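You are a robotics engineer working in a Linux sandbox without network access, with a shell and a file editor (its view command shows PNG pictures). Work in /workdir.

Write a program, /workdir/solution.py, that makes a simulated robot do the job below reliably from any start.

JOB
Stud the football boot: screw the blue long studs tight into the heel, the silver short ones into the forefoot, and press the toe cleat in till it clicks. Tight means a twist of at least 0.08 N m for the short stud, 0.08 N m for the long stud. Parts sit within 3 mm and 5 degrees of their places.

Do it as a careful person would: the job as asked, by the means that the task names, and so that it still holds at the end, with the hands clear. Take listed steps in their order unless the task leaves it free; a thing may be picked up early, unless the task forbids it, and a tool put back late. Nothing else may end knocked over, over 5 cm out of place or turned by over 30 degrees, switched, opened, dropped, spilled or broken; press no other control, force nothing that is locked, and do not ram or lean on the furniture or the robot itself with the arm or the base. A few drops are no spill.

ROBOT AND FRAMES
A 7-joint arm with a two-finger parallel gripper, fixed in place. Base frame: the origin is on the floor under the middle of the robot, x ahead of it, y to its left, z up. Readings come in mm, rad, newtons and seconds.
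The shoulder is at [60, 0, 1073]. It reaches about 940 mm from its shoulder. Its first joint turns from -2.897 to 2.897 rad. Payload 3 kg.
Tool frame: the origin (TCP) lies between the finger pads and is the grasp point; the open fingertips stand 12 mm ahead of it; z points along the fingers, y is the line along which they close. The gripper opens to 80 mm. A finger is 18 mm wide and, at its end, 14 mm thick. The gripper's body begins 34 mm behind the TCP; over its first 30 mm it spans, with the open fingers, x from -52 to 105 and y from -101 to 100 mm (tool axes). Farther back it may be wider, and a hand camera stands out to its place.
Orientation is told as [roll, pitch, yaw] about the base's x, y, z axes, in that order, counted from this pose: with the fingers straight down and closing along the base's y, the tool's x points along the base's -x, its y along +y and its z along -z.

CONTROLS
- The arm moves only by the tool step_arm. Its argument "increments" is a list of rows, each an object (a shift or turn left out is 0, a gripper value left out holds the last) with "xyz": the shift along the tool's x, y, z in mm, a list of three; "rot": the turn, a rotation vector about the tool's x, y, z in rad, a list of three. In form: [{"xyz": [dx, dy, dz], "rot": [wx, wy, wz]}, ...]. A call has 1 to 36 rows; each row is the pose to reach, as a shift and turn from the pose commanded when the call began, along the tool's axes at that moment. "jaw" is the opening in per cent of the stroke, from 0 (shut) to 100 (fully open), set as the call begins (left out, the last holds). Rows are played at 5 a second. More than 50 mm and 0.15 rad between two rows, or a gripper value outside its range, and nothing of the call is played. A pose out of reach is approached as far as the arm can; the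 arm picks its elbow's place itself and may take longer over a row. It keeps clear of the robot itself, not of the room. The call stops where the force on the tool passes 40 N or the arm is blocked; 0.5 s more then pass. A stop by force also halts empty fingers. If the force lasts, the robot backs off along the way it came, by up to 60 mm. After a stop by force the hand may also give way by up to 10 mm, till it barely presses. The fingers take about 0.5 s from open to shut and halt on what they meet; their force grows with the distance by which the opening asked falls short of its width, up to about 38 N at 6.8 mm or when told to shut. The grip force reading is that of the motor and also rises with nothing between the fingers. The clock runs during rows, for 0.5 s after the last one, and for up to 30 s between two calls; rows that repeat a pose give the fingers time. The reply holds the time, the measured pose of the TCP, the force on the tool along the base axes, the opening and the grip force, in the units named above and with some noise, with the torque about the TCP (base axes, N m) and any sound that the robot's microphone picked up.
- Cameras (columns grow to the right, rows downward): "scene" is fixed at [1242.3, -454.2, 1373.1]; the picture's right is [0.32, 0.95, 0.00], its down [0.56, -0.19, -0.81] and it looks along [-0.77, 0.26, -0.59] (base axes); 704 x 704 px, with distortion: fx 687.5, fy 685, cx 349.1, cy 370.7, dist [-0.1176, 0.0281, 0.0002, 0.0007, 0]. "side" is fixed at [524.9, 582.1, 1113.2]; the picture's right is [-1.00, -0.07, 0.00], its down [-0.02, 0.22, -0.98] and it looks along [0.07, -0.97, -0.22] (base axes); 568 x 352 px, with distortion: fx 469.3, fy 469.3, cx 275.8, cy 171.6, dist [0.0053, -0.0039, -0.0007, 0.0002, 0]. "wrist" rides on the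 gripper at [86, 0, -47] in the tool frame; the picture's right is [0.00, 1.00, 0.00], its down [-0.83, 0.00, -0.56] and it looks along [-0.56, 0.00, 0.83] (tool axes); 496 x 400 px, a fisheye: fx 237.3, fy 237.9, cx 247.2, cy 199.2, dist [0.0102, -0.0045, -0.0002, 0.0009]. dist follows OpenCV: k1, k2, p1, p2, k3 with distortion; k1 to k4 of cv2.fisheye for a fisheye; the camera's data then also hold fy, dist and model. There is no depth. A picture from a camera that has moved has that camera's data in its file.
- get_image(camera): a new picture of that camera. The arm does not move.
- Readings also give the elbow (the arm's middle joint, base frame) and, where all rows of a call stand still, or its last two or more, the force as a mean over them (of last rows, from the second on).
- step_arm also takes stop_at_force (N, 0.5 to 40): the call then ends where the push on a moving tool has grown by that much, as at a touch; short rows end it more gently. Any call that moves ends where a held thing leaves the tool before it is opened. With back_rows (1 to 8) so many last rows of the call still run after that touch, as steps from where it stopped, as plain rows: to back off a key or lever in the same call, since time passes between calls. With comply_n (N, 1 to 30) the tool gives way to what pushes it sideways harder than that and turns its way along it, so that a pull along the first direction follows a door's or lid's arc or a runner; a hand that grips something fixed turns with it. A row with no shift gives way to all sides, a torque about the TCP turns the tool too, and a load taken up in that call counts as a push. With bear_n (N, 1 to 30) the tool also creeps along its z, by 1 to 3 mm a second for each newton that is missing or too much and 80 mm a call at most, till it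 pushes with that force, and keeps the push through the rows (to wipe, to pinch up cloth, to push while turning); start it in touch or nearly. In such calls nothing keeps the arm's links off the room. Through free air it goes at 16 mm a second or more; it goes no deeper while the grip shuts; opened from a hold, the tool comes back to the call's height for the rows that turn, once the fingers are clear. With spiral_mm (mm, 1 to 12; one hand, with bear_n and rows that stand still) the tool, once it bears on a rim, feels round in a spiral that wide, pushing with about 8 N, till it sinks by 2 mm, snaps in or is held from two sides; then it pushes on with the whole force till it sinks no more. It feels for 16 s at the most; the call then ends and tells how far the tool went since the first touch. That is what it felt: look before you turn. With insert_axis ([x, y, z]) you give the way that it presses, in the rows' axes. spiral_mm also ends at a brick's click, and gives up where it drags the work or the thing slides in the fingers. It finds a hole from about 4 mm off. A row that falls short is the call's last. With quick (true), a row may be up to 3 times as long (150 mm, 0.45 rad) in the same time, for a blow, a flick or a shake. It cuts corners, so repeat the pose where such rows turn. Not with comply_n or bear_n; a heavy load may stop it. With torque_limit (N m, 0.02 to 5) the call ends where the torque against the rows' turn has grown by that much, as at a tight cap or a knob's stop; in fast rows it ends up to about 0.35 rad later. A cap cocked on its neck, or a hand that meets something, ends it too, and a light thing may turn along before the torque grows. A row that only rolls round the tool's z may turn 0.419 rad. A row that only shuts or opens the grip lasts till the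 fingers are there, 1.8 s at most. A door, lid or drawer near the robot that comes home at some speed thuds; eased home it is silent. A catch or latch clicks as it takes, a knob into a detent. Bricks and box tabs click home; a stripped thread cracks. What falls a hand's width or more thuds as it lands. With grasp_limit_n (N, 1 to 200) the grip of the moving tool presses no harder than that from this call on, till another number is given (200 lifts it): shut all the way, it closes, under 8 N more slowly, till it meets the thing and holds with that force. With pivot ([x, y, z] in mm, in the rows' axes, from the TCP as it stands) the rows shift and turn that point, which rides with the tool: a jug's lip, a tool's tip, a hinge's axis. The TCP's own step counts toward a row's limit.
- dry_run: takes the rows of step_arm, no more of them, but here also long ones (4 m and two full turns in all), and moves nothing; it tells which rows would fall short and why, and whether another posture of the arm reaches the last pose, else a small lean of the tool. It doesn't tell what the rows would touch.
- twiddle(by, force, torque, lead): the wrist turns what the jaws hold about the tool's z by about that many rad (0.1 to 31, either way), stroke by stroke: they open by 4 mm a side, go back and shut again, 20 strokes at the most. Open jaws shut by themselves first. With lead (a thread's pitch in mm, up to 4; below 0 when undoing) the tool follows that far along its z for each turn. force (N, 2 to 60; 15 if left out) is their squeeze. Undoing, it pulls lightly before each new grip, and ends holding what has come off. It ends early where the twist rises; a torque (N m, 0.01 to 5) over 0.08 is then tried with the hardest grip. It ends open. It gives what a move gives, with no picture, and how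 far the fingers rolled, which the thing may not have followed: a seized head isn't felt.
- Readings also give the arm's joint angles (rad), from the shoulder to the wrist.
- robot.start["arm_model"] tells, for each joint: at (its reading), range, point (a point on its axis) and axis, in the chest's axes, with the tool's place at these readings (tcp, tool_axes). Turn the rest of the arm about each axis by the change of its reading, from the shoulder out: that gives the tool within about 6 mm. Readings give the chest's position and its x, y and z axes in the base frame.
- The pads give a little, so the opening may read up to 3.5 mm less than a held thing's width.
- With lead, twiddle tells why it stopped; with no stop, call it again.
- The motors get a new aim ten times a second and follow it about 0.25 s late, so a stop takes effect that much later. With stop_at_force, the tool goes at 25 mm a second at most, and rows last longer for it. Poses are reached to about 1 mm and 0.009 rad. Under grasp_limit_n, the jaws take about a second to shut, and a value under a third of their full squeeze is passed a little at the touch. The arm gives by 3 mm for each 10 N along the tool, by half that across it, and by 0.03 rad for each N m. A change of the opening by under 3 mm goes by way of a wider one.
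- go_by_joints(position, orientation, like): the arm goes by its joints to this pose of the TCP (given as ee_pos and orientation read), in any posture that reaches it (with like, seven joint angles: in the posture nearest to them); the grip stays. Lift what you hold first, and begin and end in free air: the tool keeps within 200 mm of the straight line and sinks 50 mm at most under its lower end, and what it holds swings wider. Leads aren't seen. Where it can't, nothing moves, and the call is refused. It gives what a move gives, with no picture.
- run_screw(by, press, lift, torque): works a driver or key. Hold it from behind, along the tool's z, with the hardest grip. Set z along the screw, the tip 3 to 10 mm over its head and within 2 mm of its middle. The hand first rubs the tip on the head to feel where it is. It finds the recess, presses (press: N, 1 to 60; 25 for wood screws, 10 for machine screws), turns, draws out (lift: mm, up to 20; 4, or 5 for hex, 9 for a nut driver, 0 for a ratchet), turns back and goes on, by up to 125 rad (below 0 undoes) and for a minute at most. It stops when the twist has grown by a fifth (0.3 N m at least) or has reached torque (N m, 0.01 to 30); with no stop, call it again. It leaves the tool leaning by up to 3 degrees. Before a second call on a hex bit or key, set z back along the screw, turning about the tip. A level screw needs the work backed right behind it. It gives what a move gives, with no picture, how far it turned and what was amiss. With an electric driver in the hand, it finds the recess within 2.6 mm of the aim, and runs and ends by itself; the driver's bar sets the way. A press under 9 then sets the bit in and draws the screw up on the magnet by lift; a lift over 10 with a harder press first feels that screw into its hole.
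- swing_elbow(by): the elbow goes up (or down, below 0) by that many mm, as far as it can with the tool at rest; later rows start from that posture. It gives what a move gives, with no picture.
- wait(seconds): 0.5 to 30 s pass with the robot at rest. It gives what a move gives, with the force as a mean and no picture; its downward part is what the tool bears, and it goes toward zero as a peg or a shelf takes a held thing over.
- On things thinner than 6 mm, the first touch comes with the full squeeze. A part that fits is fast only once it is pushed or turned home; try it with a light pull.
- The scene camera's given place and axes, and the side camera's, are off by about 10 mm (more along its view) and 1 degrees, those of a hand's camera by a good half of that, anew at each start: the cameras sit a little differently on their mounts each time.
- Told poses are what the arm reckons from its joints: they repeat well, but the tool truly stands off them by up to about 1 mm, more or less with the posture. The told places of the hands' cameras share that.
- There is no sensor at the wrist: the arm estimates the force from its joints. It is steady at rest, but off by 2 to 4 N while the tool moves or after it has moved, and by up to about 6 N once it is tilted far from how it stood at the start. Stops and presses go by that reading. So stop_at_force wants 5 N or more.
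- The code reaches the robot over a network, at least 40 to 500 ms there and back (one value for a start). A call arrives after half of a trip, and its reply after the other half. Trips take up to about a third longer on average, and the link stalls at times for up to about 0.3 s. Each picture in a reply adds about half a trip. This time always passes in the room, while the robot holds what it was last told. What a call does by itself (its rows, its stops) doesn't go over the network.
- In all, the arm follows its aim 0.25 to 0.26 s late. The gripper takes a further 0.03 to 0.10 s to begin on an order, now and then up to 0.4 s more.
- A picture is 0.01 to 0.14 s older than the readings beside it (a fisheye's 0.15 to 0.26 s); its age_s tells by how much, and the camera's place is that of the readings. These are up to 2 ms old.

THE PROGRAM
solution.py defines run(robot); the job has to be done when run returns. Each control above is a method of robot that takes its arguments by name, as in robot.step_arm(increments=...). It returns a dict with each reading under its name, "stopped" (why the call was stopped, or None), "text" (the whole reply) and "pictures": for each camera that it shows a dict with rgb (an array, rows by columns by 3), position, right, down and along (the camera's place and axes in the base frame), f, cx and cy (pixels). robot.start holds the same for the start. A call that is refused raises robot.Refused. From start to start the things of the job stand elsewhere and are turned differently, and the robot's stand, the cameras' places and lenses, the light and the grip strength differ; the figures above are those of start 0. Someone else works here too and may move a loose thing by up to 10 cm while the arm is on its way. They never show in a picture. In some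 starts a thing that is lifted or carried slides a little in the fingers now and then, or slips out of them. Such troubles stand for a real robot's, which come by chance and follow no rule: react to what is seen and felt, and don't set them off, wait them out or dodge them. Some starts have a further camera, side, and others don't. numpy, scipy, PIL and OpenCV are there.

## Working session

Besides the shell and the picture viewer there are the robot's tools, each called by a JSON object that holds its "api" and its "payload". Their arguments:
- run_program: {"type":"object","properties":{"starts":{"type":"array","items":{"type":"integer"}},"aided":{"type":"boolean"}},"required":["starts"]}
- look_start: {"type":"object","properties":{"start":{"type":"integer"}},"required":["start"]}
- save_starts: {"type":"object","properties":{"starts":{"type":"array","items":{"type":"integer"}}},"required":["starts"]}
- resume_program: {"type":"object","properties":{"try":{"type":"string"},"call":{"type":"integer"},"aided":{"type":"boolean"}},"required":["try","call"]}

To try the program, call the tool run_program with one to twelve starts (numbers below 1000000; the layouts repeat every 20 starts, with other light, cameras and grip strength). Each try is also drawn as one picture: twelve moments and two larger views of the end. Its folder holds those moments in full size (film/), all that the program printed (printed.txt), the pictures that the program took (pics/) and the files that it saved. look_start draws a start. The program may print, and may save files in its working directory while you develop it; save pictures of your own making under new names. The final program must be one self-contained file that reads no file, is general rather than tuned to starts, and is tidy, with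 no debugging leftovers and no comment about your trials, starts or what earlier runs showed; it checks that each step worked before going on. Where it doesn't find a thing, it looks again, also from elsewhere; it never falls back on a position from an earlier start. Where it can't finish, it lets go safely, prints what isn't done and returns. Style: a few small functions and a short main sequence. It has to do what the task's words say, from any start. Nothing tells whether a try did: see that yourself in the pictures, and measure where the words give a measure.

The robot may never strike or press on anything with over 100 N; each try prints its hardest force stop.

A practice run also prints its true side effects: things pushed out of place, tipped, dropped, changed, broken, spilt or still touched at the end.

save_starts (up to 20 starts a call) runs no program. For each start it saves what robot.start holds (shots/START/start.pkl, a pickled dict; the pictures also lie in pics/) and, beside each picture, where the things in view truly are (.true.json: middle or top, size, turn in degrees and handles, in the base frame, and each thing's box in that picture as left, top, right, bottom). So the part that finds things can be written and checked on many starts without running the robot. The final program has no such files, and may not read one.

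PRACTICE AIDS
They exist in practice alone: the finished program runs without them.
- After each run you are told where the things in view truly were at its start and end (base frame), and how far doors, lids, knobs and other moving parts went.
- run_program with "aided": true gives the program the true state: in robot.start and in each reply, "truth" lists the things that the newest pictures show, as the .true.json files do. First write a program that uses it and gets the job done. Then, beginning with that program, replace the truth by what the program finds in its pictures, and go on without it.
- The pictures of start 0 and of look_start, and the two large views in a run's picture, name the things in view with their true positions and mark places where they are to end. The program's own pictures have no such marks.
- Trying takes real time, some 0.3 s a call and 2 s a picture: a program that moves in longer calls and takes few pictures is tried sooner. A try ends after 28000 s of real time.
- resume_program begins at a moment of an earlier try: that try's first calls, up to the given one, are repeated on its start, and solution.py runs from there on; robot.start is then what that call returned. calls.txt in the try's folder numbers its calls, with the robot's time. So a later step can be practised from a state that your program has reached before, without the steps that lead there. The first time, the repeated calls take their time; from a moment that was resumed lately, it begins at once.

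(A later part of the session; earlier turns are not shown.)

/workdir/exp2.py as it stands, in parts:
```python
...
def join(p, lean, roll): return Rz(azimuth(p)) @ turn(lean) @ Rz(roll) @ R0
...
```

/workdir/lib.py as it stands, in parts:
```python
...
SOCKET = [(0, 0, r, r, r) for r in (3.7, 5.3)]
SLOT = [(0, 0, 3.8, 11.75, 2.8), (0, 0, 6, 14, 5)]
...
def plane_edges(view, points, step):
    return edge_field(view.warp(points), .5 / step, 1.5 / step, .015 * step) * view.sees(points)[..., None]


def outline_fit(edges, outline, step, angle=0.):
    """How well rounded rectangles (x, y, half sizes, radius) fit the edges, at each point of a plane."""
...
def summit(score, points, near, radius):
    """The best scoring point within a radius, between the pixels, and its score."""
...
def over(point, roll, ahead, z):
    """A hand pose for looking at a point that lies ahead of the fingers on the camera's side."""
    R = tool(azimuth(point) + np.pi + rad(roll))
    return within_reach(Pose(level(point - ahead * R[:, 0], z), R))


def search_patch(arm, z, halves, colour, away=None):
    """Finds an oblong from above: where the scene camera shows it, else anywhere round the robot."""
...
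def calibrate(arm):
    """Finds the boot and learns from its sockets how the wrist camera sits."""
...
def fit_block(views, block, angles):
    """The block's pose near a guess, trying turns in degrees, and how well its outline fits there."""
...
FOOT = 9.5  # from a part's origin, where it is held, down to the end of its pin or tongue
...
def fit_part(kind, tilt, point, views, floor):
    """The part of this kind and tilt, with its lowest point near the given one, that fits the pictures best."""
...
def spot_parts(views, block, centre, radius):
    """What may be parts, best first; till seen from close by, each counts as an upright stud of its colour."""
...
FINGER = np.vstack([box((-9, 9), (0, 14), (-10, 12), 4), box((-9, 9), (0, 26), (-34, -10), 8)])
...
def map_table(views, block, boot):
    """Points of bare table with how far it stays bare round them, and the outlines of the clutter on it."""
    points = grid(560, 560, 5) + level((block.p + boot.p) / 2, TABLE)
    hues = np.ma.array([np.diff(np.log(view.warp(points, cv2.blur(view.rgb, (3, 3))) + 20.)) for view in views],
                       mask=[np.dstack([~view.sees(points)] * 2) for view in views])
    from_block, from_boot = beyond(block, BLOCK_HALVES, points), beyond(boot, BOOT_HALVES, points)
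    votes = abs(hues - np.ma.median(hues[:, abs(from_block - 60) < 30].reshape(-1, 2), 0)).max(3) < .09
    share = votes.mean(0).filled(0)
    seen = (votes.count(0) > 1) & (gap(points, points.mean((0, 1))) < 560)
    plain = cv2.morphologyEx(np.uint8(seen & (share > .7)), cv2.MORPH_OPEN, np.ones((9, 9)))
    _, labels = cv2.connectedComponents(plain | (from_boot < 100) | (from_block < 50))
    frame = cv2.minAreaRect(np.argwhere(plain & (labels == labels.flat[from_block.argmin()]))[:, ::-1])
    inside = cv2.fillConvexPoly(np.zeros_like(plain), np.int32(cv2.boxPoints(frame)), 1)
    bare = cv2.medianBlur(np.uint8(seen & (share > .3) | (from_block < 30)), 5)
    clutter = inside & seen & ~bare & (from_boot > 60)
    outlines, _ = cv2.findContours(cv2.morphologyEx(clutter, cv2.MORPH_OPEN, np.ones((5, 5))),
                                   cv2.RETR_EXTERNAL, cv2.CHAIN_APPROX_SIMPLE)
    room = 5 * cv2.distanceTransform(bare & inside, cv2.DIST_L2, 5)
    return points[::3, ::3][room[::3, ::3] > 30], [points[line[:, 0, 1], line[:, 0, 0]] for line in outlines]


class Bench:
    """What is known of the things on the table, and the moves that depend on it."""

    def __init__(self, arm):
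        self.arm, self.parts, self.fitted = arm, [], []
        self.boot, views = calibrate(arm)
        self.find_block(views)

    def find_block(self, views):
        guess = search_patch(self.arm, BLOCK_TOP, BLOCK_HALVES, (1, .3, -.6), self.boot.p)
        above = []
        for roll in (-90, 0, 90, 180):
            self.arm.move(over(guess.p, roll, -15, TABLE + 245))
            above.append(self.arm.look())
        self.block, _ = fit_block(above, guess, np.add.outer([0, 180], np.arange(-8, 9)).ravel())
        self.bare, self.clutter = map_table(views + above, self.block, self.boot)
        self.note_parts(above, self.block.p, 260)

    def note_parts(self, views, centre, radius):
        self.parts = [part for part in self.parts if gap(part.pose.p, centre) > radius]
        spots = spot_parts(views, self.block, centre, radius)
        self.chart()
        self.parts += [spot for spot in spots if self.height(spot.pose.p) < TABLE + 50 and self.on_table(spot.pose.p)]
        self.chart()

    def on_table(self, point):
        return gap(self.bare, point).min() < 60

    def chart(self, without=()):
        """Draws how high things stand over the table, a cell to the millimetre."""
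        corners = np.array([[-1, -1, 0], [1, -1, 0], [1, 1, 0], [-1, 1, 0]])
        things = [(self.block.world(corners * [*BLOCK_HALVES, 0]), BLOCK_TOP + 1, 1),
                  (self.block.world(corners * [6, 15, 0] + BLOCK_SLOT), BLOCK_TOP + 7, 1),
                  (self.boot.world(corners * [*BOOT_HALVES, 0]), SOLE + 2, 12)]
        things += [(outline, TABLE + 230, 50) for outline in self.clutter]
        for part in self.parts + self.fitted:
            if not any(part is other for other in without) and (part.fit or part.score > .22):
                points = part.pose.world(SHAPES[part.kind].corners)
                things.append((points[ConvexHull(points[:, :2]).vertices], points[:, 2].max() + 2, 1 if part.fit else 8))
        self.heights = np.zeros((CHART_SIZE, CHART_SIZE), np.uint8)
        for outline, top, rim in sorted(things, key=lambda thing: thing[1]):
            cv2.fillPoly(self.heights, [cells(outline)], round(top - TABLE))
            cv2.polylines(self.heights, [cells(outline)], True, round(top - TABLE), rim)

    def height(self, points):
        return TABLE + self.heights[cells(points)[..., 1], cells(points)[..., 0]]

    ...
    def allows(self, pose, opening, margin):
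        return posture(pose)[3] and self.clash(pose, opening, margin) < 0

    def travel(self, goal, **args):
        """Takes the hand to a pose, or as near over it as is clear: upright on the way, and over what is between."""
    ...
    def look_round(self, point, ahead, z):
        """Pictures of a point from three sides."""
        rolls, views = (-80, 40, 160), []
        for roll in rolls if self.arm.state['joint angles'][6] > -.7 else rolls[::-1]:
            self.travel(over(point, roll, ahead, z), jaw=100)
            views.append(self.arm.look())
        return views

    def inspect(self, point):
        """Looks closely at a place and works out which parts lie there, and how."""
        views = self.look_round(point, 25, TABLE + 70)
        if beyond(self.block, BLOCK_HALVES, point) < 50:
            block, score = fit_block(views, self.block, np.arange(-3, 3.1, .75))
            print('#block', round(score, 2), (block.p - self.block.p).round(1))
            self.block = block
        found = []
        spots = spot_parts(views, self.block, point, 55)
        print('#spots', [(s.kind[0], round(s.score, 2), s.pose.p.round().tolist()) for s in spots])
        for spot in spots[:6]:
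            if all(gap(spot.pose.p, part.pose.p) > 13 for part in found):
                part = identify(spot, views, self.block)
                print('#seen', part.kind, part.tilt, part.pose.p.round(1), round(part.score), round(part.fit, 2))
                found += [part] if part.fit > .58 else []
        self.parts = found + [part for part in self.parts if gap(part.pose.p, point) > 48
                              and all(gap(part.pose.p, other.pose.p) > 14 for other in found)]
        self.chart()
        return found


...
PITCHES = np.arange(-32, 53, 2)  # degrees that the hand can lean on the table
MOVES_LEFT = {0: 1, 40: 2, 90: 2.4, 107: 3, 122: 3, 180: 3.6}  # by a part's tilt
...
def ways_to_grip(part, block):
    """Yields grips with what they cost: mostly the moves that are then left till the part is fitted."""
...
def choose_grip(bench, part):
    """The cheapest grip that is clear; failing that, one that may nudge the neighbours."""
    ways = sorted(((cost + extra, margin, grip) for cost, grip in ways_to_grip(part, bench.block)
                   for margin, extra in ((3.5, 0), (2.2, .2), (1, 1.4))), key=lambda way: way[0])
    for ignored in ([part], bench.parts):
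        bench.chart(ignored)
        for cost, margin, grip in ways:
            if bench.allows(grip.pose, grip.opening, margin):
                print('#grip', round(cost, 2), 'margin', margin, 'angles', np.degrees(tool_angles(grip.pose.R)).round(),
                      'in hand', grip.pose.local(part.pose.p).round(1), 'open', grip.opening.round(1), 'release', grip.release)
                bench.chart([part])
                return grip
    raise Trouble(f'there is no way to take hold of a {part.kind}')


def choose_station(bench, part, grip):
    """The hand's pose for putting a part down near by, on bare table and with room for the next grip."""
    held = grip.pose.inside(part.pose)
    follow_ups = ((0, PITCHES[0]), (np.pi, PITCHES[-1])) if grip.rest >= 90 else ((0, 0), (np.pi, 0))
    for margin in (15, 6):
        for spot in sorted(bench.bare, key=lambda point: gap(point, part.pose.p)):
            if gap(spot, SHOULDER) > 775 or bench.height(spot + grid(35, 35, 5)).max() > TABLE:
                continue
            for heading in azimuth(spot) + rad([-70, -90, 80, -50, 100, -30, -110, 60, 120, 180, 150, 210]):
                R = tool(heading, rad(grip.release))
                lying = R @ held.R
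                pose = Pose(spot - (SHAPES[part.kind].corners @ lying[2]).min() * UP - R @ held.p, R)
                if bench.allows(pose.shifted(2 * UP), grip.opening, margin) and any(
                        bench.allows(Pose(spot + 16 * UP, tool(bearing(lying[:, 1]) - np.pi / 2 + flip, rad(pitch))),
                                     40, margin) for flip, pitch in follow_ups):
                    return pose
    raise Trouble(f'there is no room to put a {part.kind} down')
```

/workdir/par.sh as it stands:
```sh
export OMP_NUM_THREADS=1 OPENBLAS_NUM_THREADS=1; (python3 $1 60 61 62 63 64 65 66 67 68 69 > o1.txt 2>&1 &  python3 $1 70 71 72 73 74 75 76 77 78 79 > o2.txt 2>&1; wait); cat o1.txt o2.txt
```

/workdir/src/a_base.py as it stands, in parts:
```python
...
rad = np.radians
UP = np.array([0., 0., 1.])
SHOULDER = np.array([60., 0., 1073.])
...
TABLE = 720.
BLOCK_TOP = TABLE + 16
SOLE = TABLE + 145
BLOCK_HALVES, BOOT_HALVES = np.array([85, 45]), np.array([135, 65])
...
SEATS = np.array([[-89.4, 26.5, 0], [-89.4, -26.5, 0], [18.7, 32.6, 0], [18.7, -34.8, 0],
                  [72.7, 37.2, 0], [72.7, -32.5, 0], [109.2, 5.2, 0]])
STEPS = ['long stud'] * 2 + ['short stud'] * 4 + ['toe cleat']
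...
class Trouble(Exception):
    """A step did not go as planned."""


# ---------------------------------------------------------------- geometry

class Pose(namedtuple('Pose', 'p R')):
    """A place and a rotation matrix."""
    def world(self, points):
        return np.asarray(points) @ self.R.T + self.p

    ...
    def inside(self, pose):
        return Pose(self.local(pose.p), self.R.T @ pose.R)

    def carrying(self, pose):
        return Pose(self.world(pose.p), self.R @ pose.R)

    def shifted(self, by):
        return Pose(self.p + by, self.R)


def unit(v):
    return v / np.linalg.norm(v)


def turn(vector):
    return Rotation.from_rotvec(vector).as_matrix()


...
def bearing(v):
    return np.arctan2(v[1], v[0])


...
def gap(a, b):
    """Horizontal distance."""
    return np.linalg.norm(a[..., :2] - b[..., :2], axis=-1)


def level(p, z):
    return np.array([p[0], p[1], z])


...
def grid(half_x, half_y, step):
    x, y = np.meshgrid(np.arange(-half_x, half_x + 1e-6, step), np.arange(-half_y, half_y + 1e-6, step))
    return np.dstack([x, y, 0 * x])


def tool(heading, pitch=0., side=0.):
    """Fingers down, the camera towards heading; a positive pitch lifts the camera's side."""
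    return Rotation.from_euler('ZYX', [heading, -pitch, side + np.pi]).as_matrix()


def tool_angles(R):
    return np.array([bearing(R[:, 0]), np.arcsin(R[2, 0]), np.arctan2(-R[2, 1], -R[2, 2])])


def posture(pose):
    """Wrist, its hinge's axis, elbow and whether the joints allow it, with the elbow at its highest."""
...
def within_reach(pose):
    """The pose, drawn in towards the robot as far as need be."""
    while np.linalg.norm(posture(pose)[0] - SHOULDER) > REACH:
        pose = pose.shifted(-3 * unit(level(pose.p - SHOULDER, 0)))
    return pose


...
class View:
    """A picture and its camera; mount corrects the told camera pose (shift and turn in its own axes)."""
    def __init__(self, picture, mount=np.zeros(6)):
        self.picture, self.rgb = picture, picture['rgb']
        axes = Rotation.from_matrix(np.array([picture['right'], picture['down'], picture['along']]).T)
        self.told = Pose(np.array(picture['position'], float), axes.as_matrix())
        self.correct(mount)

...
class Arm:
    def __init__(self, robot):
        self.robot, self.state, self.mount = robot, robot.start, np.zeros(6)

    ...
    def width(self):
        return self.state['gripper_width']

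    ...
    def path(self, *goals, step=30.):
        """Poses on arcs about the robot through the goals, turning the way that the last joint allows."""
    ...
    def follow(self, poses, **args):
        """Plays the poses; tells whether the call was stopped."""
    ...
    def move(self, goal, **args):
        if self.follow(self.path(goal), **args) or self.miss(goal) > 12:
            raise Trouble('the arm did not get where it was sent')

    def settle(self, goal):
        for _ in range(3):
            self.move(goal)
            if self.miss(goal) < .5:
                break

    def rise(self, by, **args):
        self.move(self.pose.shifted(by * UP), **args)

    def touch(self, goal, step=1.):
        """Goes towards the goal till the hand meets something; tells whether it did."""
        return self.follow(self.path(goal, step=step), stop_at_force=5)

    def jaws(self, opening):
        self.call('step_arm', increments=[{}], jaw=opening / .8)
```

View /workdir/v/a.png

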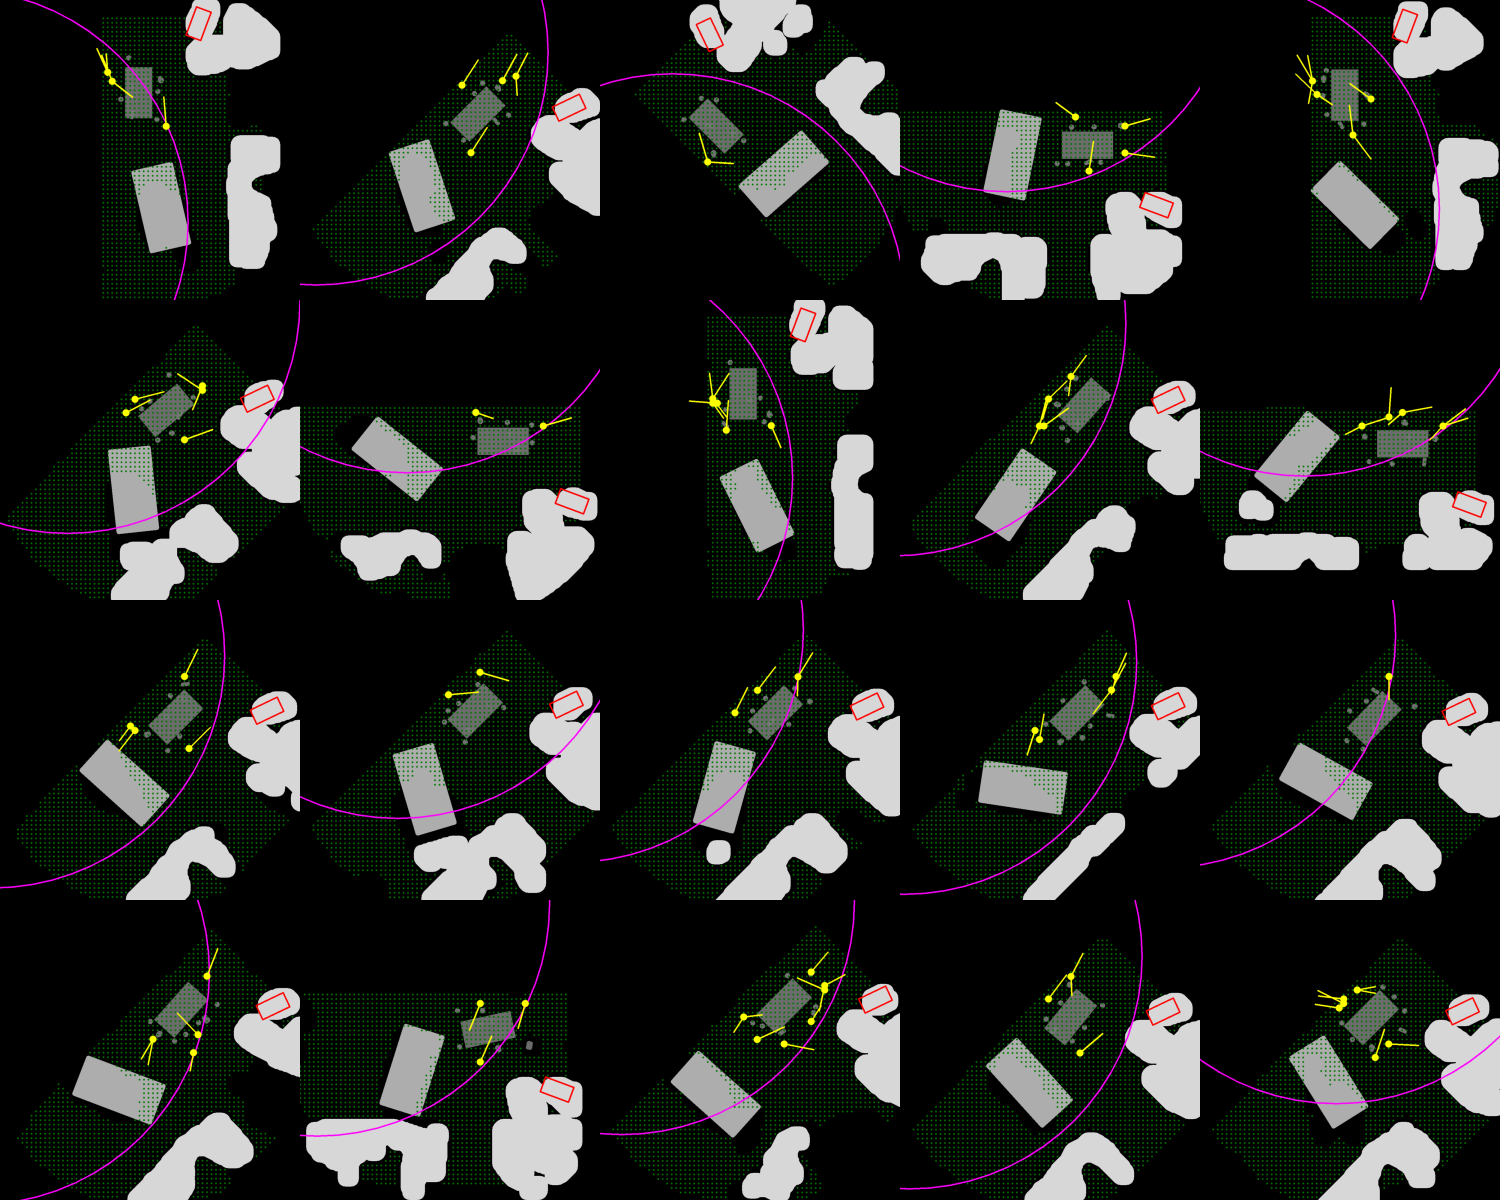

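```bash
cd /workdir
python3 - <<'E'
s=open('src/e_plan.py').read()
s=s.replace("""    follow_ups = ((0, PITCHES[0]), (np.pi, PITCHES[-1])) if grip.rest >= 90 else ((0, 0), (np.pi, 0))
""","""    next_grips = (((0, PITCHES[0]), (180, PITCHES[-1])) if grip.rest >= 90
                  else ((0, 0), (180, 0)) if grip.rest else ((90, 0), (-90, 0)))
""")
s=s.replace("""                if bench.allows(pose.shifted(2 * UP), grip.opening, margin) and any(
                        bench.allows(Pose(spot + 16 * UP, tool(bearing(lying[:, 1]) - np.pi / 2 + flip, rad(pitch))),
                                     40, margin) for flip, pitch in follow_ups):""","""                again = spot + 16 * UP + 10 * unit(level(spot - SHOULDER, 0))
                if bench.allows(pose.shifted(2 * UP), grip.opening, margin) and any(
                        bench.allows(Pose(again, tool(bearing(lying[:, 1]) + rad(swing - 90), rad(pitch))), 40, margin)
                        for swing, pitch in next_grips):""")
s=s.replace("""                bench.chart([part])
                return grip""","""                bench.chart()
                return grip""")
s=s.replace("""    held = grip.pose.inside(part.pose)
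""","""    held = grip.pose.inside(part.pose)
    bench.chart([part])
""")
s=s.replace("""                        for swing, pitch in next_grips):
                    return pose""","""                        for swing, pitch in next_grips):
                    bench.chart()
                    return pose""")
s=s.replace("ways = sorted(((cost + extra, margin, grip) for cost, grip in ways_to_grip(part, bench.block)\n                   for margin, extra in ((3.5, 0), (2.2, .2), (1, 1.4))), key=lambda way: way[0])",
"ways = sorted(((cost + extra + bench.doubt(grip), margin, grip) for cost, grip in ways_to_grip(part, bench.block)\n                   for margin, extra in ((3.5, 0), (2.2, .2), (1, 1.4))), key=lambda way: way[0])")
open('src/e_plan.py','w').write(s)
s=open('src/d_bench.py').read()
s=s.replace("room[::3, ::3] > 30]","room[::3, ::3] > 38]")
old=s[s.index("    def __init__(self, arm):"):s.index("    def chart(")]
new='''    def __init__(self, arm):
        self.arm, self.parts, self.fitted, self.failed, self.holding = arm, [], [], [], None
        self.boot, views = calibrate(arm)
        above = self.find_block()
        self.bare, self.clutter = map_table(views + above, self.block, self.boot)
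        self.note_parts(above, self.block.p)

    def find_block(self):
        self.arm.rise(max(TABLE + 260 - self.arm.pose.p[2], 0))
        guess, views = search_patch(self.arm, BLOCK_TOP, BLOCK_HALVES, (1, .3, -.6), self.boot.p), []
        for roll in (-90, 0, 90, 180):
            self.arm.move(over(guess.p, roll, -15, TABLE + 245))
            views.append(self.arm.look())
        self.block, _ = fit_block(views, guess, np.add.outer([0, 180], np.arange(-8, 9)).ravel())
        return views

    def note_parts(self, views, centre, radius=260):
        """Replaces what was known of the parts round a place by what the pictures show."""
        self.parts = [part for part in self.parts if gap(part.pose.p, centre) > radius]
        self.chart()
        self.parts += [spot for spot in spot_parts(views, self.block, centre, radius)
                       if self.height(spot.pose.p) < SOLE and gap(self.bare, spot.pose.p).min() < 55]
        print('#survey', [(s.kind[0], round(float(s.score), 2), s.pose.p[:2].round().tolist()) for s in self.parts])
        self.chart()

    def doubt(self, grip):
        """A surcharge on grips much like those that have failed."""
        return sum(gap(grip.pose.p, pose.p) < 15 and np.trace(grip.pose.R.T @ pose.R) > 2.9 for pose in self.failed) / 2

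'''
s=s.replace(old,new)
s=s.replace("[(s.kind[0], round(s.score, 2), s.pose.p.round().tolist()) for s in spots]","[(s.kind[0], round(float(s.score), 2)) for s in spots]")
open('src/d_bench.py','w').write(s)
E
cat > src/f_job.py <<'E'


# ---------------------------------------------------------------- fetching a part

def search(bench, kind, least):
    """Looks closely at the likely spots, easiest first, till one holds a part of this kind."""
    for _ in range(10):
        likely = [part for part in bench.parts if part.kind == kind and part.fit or not part.fit
                  and part.score > least and (part.kind == 'long stud') == (kind == 'long stud')]
        if not likely:
            break
        guess = min(likely, key=lambda part: MOVES_LEFT[part.tilt] if part.fit else 5.5 - 8 * min(part.score, .55))
        found = [part for part in bench.inspect(guess.pose.p) if part.kind == kind]
        if found and min(gap(part.pose.p, guess.pose.p) for part in found) < 30:
            return min(found, key=lambda part: gap(part.pose.p, guess.pose.p))


def locate(bench, kind):
    """A part of this kind, seen just now; where there is none, the table is looked over anew."""
    part = search(bench, kind, .22)
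    if not part:
        bench.note_parts(bench.find_block(), bench.block.p)
        part = search(bench, kind, .2)
    for share in (0, .6, 1, 1.5):
        if not part:
            centre = bench.block.p + share * (bench.boot.p - bench.block.p)
            bench.note_parts(bench.look_round(centre, 0, TABLE + 170), centre)
            part = search(bench, kind, .2)
    if not part:
        raise Lost(f'no {kind} is to be found')
    return part


def lower(arm, goal, slack):
    """Lowers the hand to a pose; tells whether it came to rest on something no more than slack above it."""
    for _ in range(3):
        start = arm.pose.p[2]
        arm.touch(Pose(level(goal.p, min(goal.p[2] + slack + 3, start)), goal.R), 4)
        if arm.pose.p[2] < goal.p[2] + slack + 4:
            return arm.touch(goal)
    raise Trouble('the hand met something on its way down')


def take(bench, part, grip):
    """Picks a part up; returns its pose in the hand."""
    arm, pose = bench.arm, grip.pose
    bench.travel(pose.shifted(15 * UP), jaw=grip.opening / .8)
    arm.settle(Pose(level(pose.p, arm.pose.p[2]), pose.R))
    bench.failed.append(pose)
    tips = pose.world(FINGER)[:, 2].min() - part.floor
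    if tips < 1 and lower(arm, pose.shifted(-3 * UP), 5) or tips >= 1 and lower(arm, pose, 2):
        print('#touched', (arm.pose.p - pose.p).round(1))
        pose = Pose(level(pose.p, arm.pose.p[2] + .7), pose.R)
    arm.settle(pose)
    held = arm.pose.inside(part.pose)
    arm.jaws(0)
    print('#width', arm.width, 'expected', grip.width.round(1), 'force', arm.state['gripper_force'])
    if not 9 < arm.width < grip.width + 3:
        raise Trouble(f'the fingers missed the {part.kind}')
    bench.failed.pop()
    bench.parts = [other for other in bench.parts if other is not part]
    bench.holding = part, grip
    bench.chart()
    arm.rise(25)
    return held


def set_down(bench, pose):
    """Puts the held part down and notes where it should be."""
    arm, (part, grip) = bench.arm, bench.holding
    bench.travel(pose.shifted(15 * UP))
    arm.settle(Pose(level(pose.p, arm.pose.p[2]), pose.R))
    touched = lower(arm, pose.shifted(-4 * UP), 8)
    print('#set down', touched, (arm.pose.p - pose.p).round(1), arm.width)
    arm.rise(.4)
    arm.jaws(arm.width + 9)
    bench.holding = None
    bench.parts.append(part._replace(pose=pose.carrying(grip.pose.inside(part.pose)), tilt=0, floor=TABLE))
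    bench.chart()
    arm.rise(30)


def fetch(bench, kind):
    """Ends with a part of this kind upright in the fingers, after turning or moving it on the table as needed."""
    for _ in range(8):
        part = locate(bench, kind)
        grip = choose_grip(bench, part)
        if grip.release is None:
            return take(bench, part, grip)
        station = choose_station(bench, part, grip)
        take(bench, part, grip)
        set_down(bench, station)
    raise Trouble(f'the {kind} would not stand up')


# ---------------------------------------------------------------- fitting it

def seat_pose(bench, seat, foot):
    """The hand's pose with the held part's foot on its seat, leaning no more than the reach asks."""
    target = bench.boot.world(SEATS[seat])
    outward = unit(level(target - SHOULDER, 0))
    headings = bearing(bench.boot.R[:, 1]) + rad([0, 180]) if STEPS[seat] == 'toe cleat' else [bearing(-outward)]
    for lean, heading in product(rad(np.arange(10)), headings):
        R = turn(lean * np.cross(outward, UP)) @ tool(heading)
        pose = Pose(target - R @ foot, R)
        if posture(pose.shifted(20 * UP))[3]:
            return pose
    raise Lost('the boot is out of reach')


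def see_seat(view, boot, seat):
    """How far from its expected place a socket or the slot is seen, and how clearly."""
    plane = grid(30, 30, .5) + SEATS[seat]
    outline = SLOT if STEPS[seat] == 'toe cleat' else SOCKET
    point, score = summit(outline_fit(plane_edges(view, boot.world(plane), .5), outline, .5), plane, SEATS[seat], 6)
    return boot.R @ (point - SEATS[seat]), score


def offer(bench, seat, held):
    """Sets the held part's foot on its seat."""
    arm = bench.arm
    pose = seat_pose(bench, seat, np.array([held.p[0], 0, held.p[2] + FOOT]))
    bench.travel(pose.shifted(20 * UP))
    arm.settle(pose.shifted(18 * UP))
    view = arm.look()
    off, score = see_seat(view, bench.boot, seat)
    print('#seat', seat, (off @ pose.R).round(1), round(score, 2), 'lean', np.degrees(np.arccos(-pose.R[2, 2])).round())
    if not lower(arm, pose.shifted(-8 * UP), 11):
        raise Trouble(f'the {STEPS[seat]} did not meet the boot')
    print('#contact', (arm.pose.p - pose.p).round(1))


def screw_in(bench):
    arm, rolled = bench.arm, 0
    bench.holding = None
    for torque in (.15, .15, .15, .12, .12):
        reply = arm.call('twiddle', by=15, lead=.8, torque=torque)
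        rolled += reply['fingers rolled']
        print('#twiddle', round(rolled, 1), reply['ee_pos'], reply['stopped'])
        if 'torque asked for' in (reply['stopped'] or ''):
            if abs(reply['fingers rolled']) < 1:
                return
        elif reply['stopped']:
            break
    raise Trouble('the stud did not screw tight')


def press_in(bench):
    arm = bench.arm
    for force in (8, 16, 26):
        heard = arm.call('step_arm', increments=[{}] * 8, bear_n=force).get('heard')
        print('#press', force, heard, arm.pose.p)
        arm.rise(.3 * force)
        if heard:
            bench.holding = None
            arm.jaws(arm.width + 10)
            return
    raise Trouble('the cleat did not click')


def check_seated(bench, seat):
    kind, point = STEPS[seat], bench.boot.world(SEATS[seat])
    bench.arm.rise(40)
    views = bench.look_round(point, 25, SOLE + 65)
    tries = [fit_part(kind, 0, point - depth * UP, views, point[2]) for depth in (7, 5.5, 4, 2.5, 0)]
    print('#seated', [(round(part.score), round(float(part.fit), 2), round(float(gap(part.pose.p, point)), 1)) for part in tries])
    bench.fitted.append(tries[1])
    bench.chart()


def let_go(bench):
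    """Ends a step that went wrong with the fingers empty and clear."""
    arm = bench.arm
    arm.rise(30)
    if bench.holding and arm.width > 5:
        part, grip = bench.holding
        upright = grip._replace(release=np.degrees(tool_angles(grip.pose.R)[1]), rest=part.tilt)
        set_down(bench, choose_station(bench, part, upright))
    bench.holding = None


def fit(bench, seat):
    for attempt in range(6):
        try:
            offer(bench, seat, fetch(bench, STEPS[seat]))
            (press_in if STEPS[seat] == 'toe cleat' else screw_in)(bench)
            return check_seated(bench, seat)
        except Trouble as trouble:
            print(f'{trouble}; trying again')
            print('#', bench.arm.state['text'][:700])
            let_go(bench)
    raise Lost(f'the {STEPS[seat]} would not go in')


def run(robot):
    arm, done = Arm(robot), 0
    try:
        arm.move(Pose(SHOULDER + 550 * unit(level(arm.pose.p - SHOULDER, 0)), arm.pose.R))
        arm.call('swing_elbow', by=200)
        bench = Bench(arm)
        for seat in range(len(STEPS)):
            fit(bench, seat)
            done += 1
        print('The boot is studded.')
    except (Trouble, Lost, robot.Refused) as trouble:
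        print(f'Not done: {", ".join(STEPS[done:])} ({trouble}).')
    arm.follow(arm.path(within_reach(Pose(level(arm.pose.p, TABLE + 300), arm.pose.R))))
E
python3 - <<'E'
s=open('/workdir/src/a_base.py').read()
s=s.replace('''    """A step did not go as planned."""
''','''    """A step did not go as planned."""


class Lost(Exception):
    """There is no way to go on."""
''')
open('/workdir/src/a_base.py','w').write(s)
E
cat > x_dev.py <<'E'


# ---- dev logging
import pickle,time
LOG=[]; _print=print; ARM=[]
def print(*a):
    _print(f"{ARM[0].state['clock']:.0f}s c{NC[0]}" if ARM else '',*a,flush=True)
NC=[0]
_call=Arm.call
def call(self,control,**args):
    if not ARM: ARM.append(self)
    NC[0]+=1
    r=_call(self,control,**args)
    if r.get('heard'): print('#heard',r['heard'])
    if r['stopped'] and 'stop_at_force' not in args and control!='twiddle': print('#stopped',r['stopped'][:200],r['ee_pos'],r['gripper_width'])
    return r
Arm.call=call
def look(self,camera='wrist'):
    NC[0]+=1
    r=self.robot.get_image(camera=camera); pic=r['pictures'][camera]
    v=View(pic,self.mount) if camera=='wrist' else View(pic); v.truth=r.get('truth')
    f=__import__('sys')._getframe(1)
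    LOG.append(dict(pic={**pic,'rgb':cv2.imencode('.png',pic['rgb'])[1]},cam=camera,pose=tuple(self.pose),mount=self.mount,truth=r.get('truth'),width=self.width,call=NC[0],who=f.f_code.co_name+'/'+f.f_back.f_code.co_name,extra=EXTRA.copy()))
    return v
Arm.look=look
EXTRA={}
_take=take
def take(bench,part,grip):
    held=_take(bench,part,grip); EXTRA.update(held=tuple(held),kind=part.kind,boot=tuple(bench.boot),block=tuple(bench.block),release=grip.release); bench.arm.look(); return held
_run=run
def run(robot):
    t=time.time()
    try: _run(robot)
    finally: pickle.dump(LOG,open('log.pkl','wb')); print('#real',round(time.time()-t),'cpu',round(time.process_time()))
E
./build.sh x_dev.py && python3 -c "import solution" && cat src/[a-f]_*.py > lib.py; wc -l solution.py
```

```text
1001 solution.py
```

{"api": "run_program", "payload": {"starts": [81,86], "aided": true}}

```text
start 81: the program ran to its end; ended at 1153 s after 363 calls; force stops 0; side effects: none; picture: runs/025_start81/film.png
truly, at the start (base frame, mm): football boot middle [414.0, 445.0, 792.0], turned 71.0 degrees; short stud middle [553.0, 291.0, 729.0], turned 55.0 degrees; short stud middle [494.0, 237.0, 729.0], turned 45.0 degrees; short stud middle [703.0, 209.0, 729.0], turned -125.0 degrees; short stud middle [590.0, 136.0, 729.0], turned 29.0 degrees; long stud middle [617.0, 102.0, 732.0], turned -95.0 degrees; long stud middle [668.0, 118.0, 728.0], turned 62.0 degrees; toe cleat middle [663.0, 230.0, 730.0], turned -43.0 degrees
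truly, at the end (base frame, mm): football boot middle [414.0, 445.0, 792.0], turned 71.0 degrees; short stud middle [553.0, 291.0, 729.0], turned 55.0 degrees; short stud middle [494.0, 237.0, 729.0], turned 45.0 degrees; short stud middle [703.0, 209.0, 729.0], turned -125.0 degrees; short stud middle [590.0, 136.0, 729.0], turned 29.0 degrees; long stud middle [360.0, 369.0, 871.0], turned -99.0 degrees; long stud middle [410.0, 352.0, 871.0], turned 14.0 degrees; toe cleat middle [663.0, 230.0, 730.0], turned -43.0 degrees; bamboo lacing stick middle [456.0, 704.0, 722.0], turned 110.0 degrees; white sneaker middle [457.0, 874.0, 773.0], turned -9.0 degrees; striped lace middle [411.0, 902.0, 750.0]
truly, parts that move: shoe cleaner spray trigger turns from 0 (shut) to 20 (open) degrees: -0 at the start, -0 to -0 on the way, -0 at the end
 0.17, [525.0, 490.0]), ('s', 0.17, [281.0, 356.0]), ('s', 0.17, [508.0, 573.0])]
1149s c362 #survey [('s', 0.21, [661.0, -35.0]), ('s', 0.2, [735.0, 266.0]), ('s', 0.17, [773.0, 34.0]), ('s', 0.17, [634.0, -8.0]), ('s', 0.33, [692.0, 217.0]), ('s', 0.31, [660.0, 241.0]), ('s', 0.3, [642.0, 190.0]), ('s', 0.27, [648.0, 199.0]), ('s', 0.23, [660.0, 186.0]), ('s', 0.21, [672.0, 233.0]), ('s', 0.21, [449.0, 150.0]), ('s', 0.19, [520.0, 106.0]), ('s', 0.18, [731.0, 274.0]), ('s', 0.35, [492.0, 251.0]), ('s', 0.3, [658.0, 390.0]), ('s', 0.26, [555.0, 289.0]), ('s', 0.24, [410.0, 192.0]), ('s', 0.24, [406.0, 295.0]), ('s', 0.21, [389.0, 303.0]), ('s', 0.21, [346.0, 275.0]), ('s', 0.21, [620.0, 385.0]), ('s', 0.2, [546.0, 302.0]), ('s', 0.2, [492.0, 301.0]), ('s', 0.2, [529.0, 286.0]), ('s', 0.2, [374.0, 231.0]), ('s', 0.19, [391.0, 266.0]), ('s', 0.19, [410.0, 218.0]), ('s', 0.19, [564.0, 461.0]), ('s', 0.19, [641.0, 362.0]), ('s', 0.18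, [569.0, 269.0]), ('s', 0.18, [371.0, 219.0]), ('s', 0.17, [475.0, 313.0]), ('s', 0.17, [505.0, 288.0]), ('s', 0.32, [233.0, 500.0]), ('s', 0.32, [508.0, 597.0]), ('s', 0.26, [200.0, 472.0]), ('s', 0.24, [534.0, 449.0]), ('s', 0.24, [385.0, 783.0]), ('s', 0.23, [144.0, 438.0]), ('s', 0.23, [350.0, 596.0]), ('s', 0.22, [384.0, 591.0]), ('s', 0.22, [321.0, 462.0]), ('s', 0.22, [452.0, 713.0]), ('s', 0.21, [570.0, 564.0]), ('s', 0.21, [185.0, 412.0]), ('s', 0.21, [287.0, 594.0]), ('s', 0.21, [242.0, 357.0]), ('s', 0.21, [242.0, 760.0]), ('s', 0.21, [390.0, 622.0]), ('s', 0.21, [553.0, 516.0]), ('s', 0.2, [482.0, 576.0]), ('s', 0.2, [342.0, 579.0]), ('s', 0.2, [219.0, 376.0]), ('s', 0.2, [345.0, 572.0]), ('s', 0.2, [365.0, 606.0]), ('s', 0.2, [326.0, 479.0]), ('s', 0.19, [322.0, 798.0]), ('s', 0.19, [197.0, 401.0]), ('s', 0.19, [297.0, 417.0]), ('s', 0.19, [197.0, 646.0]), ('s', 0.19, [535.0, 523.0]), ('s', 0.19, [341.0, 620.0]), ('s', 0.19, [189.0, 782.0]), ('s', 0.19, [364.0, 639.0]), ('s', 0.19, [560.0, 542.0]), ('s', 0.18, [298.0, 484.0]), ('s', 0.18, [429.0, 721.0]), ('s', 0.18, [459.0, 732.0]), ('s', 0.18, [309.0, 505.0]), ('s', 0.18, [321.0, 590.0]), ('s', 0.18, [313.0, 572.0]), ('s', 0.18, [336.0, 791.0]), ('s', 0.18, [199.0, 566.0]), ('s', 0.18, [541.0, 435.0]), ('s', 0.18, [481.0, 710.0]), ('s', 0.18, [507.0, 484.0]), ('s', 0.17, [290.0, 647.0]), ('s', 0.17, [521.0, 438.0])]
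1149s c362 Not done: long stud, short stud, short stud, short stud, short stud, toe cleat (no long stud is to be found).
1153s c363 #real 1664 cpu 149

start 86: the program ran to its end; ended at 717 s after 292 calls; force stops 0; side effects: none; picture: runs/025_start86/film.png
truly, at the start (base frame, mm): football boot middle [26.0, 728.0, 792.0], turned 38.0 degrees; short stud middle [280.0, 658.0, 729.0], turned 110.0 degrees; short stud middle [394.0, 607.0, 729.0], turned -8.0 degrees; short stud middle [400.0, 648.0, 740.0], turned 0.0 degrees; short stud middle [477.0, 675.0, 729.0], turned 72.0 degrees; long stud middle [304.0, 601.0, 728.0], turned -97.0 degrees; long stud middle [475.0, 616.0, 732.0], turned 177.0 degrees; toe cleat middle [425.0, 692.0, 747.0], turned 0.0 degrees
truly, at the end (base frame, mm): football boot middle [26.0, 728.0, 792.0], turned 38.0 degrees; short stud middle [248.0, 726.0, 728.0], turned -62.0 degrees; short stud middle [394.0, 607.0, 729.0], turned -8.0 degrees; short stud middle [400.0, 648.0, 740.0], turned 0.0 degrees; short stud middle [477.0, 675.0, 729.0], turned 72.0 degrees; long stud middle [-60.0, 693.0, 871.0], turned 131.0 degrees; long stud middle [512.0, 619.0, 732.0], turned 14.0 degrees; toe cleat middle [425.0, 692.0, 747.0], turned 0.0 degrees; shoe cleaner spray trigger middle [581.0, 860.0, 900.0], turned to -0.0 degrees (shut 0.0, open 20.0); stud block middle [380.0, 670.0, 731.0], turned 0.0 degrees; shoe cleaner spray middle [610.0, 870.0, 832.0], turned 20.0 degrees; sponge middle [500.0, 900.0, 736.0]
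truly, parts that move: shoe cleaner spray trigger turns from 0 (shut) to 20 (open) degrees: -0 at the start, -0 to -0 on the way, -0 at the end
 #seen toe cleat 0 [493.4 664.  729.5] -93 0.32
592s c223 #grip 0.31 margin 3.5 angles [-20.  -0.  -0.] in hand [ 0. -0. 10.] open 26.7 release None
616s c232 #width 15.5 expected 16.7 force 34.9
626s c240 #seat 0 [-4.3 -1.3  0. ] 0.44 lean 0.0
629s c243 the hand met something on its way down; trying again
629s c243 # clock: 629.2
ee_pos: [-60.2, 691.6, 901.1]
orientation: [0.0, -0.002, 1.742]
contact_force: [-1.2, 0.7, -0.9]
wrist_torque: [-0.11, -0.08, -0.03]
gripper_width: 15.5
gripper_force: 34.9
joint angles: [1.48, 0.681, 0.323, 1.56, -0.251, 0.939, 0.143]
elbow: [57.9, 261.1, 1269.0]
joints allow a turn about the tool's z of: [2.443, -4.189]
chest position: [-0.0, 0.0, 1073.1]
chest axes: [[1.0, 0.0, 0.0], [0.0, 1.0, 0.0], [0.0, 0.0, 1.0]]
stopped in row 2: the force on the tool changed by as much as was asked; the commanded pose now lies on the row's line, as far along as the tool got
643s c251 #set down False [ 0.3 -0.2 -1.6] 15.5
658s c260 #block 0.54 [0.1 0.1 0. ]
658s c260 #spots [('l', 0.54), ('s', 0.23), ('s', 0.19), ('s', 0.18), ('s', 0.18), ('s', 0.17)]
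658s c260 #seen long stud 0 [512.8 617.4 729.5] 356 1.02
658s c260 #seen toe cleat 90 [552.1 645.  725.9] -65 0.36
658s c260 #seen toe cleat 90 [554.4 646.4 725.9] -59 0.37
658s c260 #seen toe cleat 0 [472.4 610.  729.5] -111 0.28
658s c260 #seen short stud 0 [528.4 640.4 729.5] -148 0.21
658s c260 #seen short stud 40 [561.4 600.  728.8] -160 0.17
658s c260 #grip 0.31 margin 3.5 angles [-20.  -0.  -0.] in hand [ 0. -0. 10.] open 26.3 release None
686s c271 #width 15.5 expected 16.3 force 34.9
694s c277 #seat 0 [-3.6 -1.9  0. ] 0.45 lean 0.0
697s c280 the hand met something on its way down; trying again
697s c280 # clock: 697.2
ee_pos: [-60.2, 691.9, 902.0]
orientation: [0.0, -0.005, 1.74]
contact_force: [-0.8, 1.4, 0.2]
wrist_torque: [-0.16, -0.14, -0.14]
gripper_width: 15.5
gripper_force: 34.9
joint angles: [1.44, 0.689, 0.372, 1.559, -0.29, 0.944, 0.166]
elbow: [64.0, 261.9, 1267.9]
joints allow a turn about the tool's z of: [2.443, -4.189]
chest position: [-0.0, 0.0, 1073.1]
chest axes: [[1.0, 0.0, 0.0], [0.0, 1.0, 0.0], [0.0, 0.0, 1.0]]
stopped in row 2: the force on the tool changed by as much as was asked; the commanded pose now lies on the row's line, as far along as the tool got
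711s c288 #set down True [ 0.1  0.2 -0.9] 15.5
714s c291 Not done: long stud, long stud, short stud, short stud, short stud, short stud, toe cleat (the long stud would not go in).
717s c292 #real 1104 cpu 80
```

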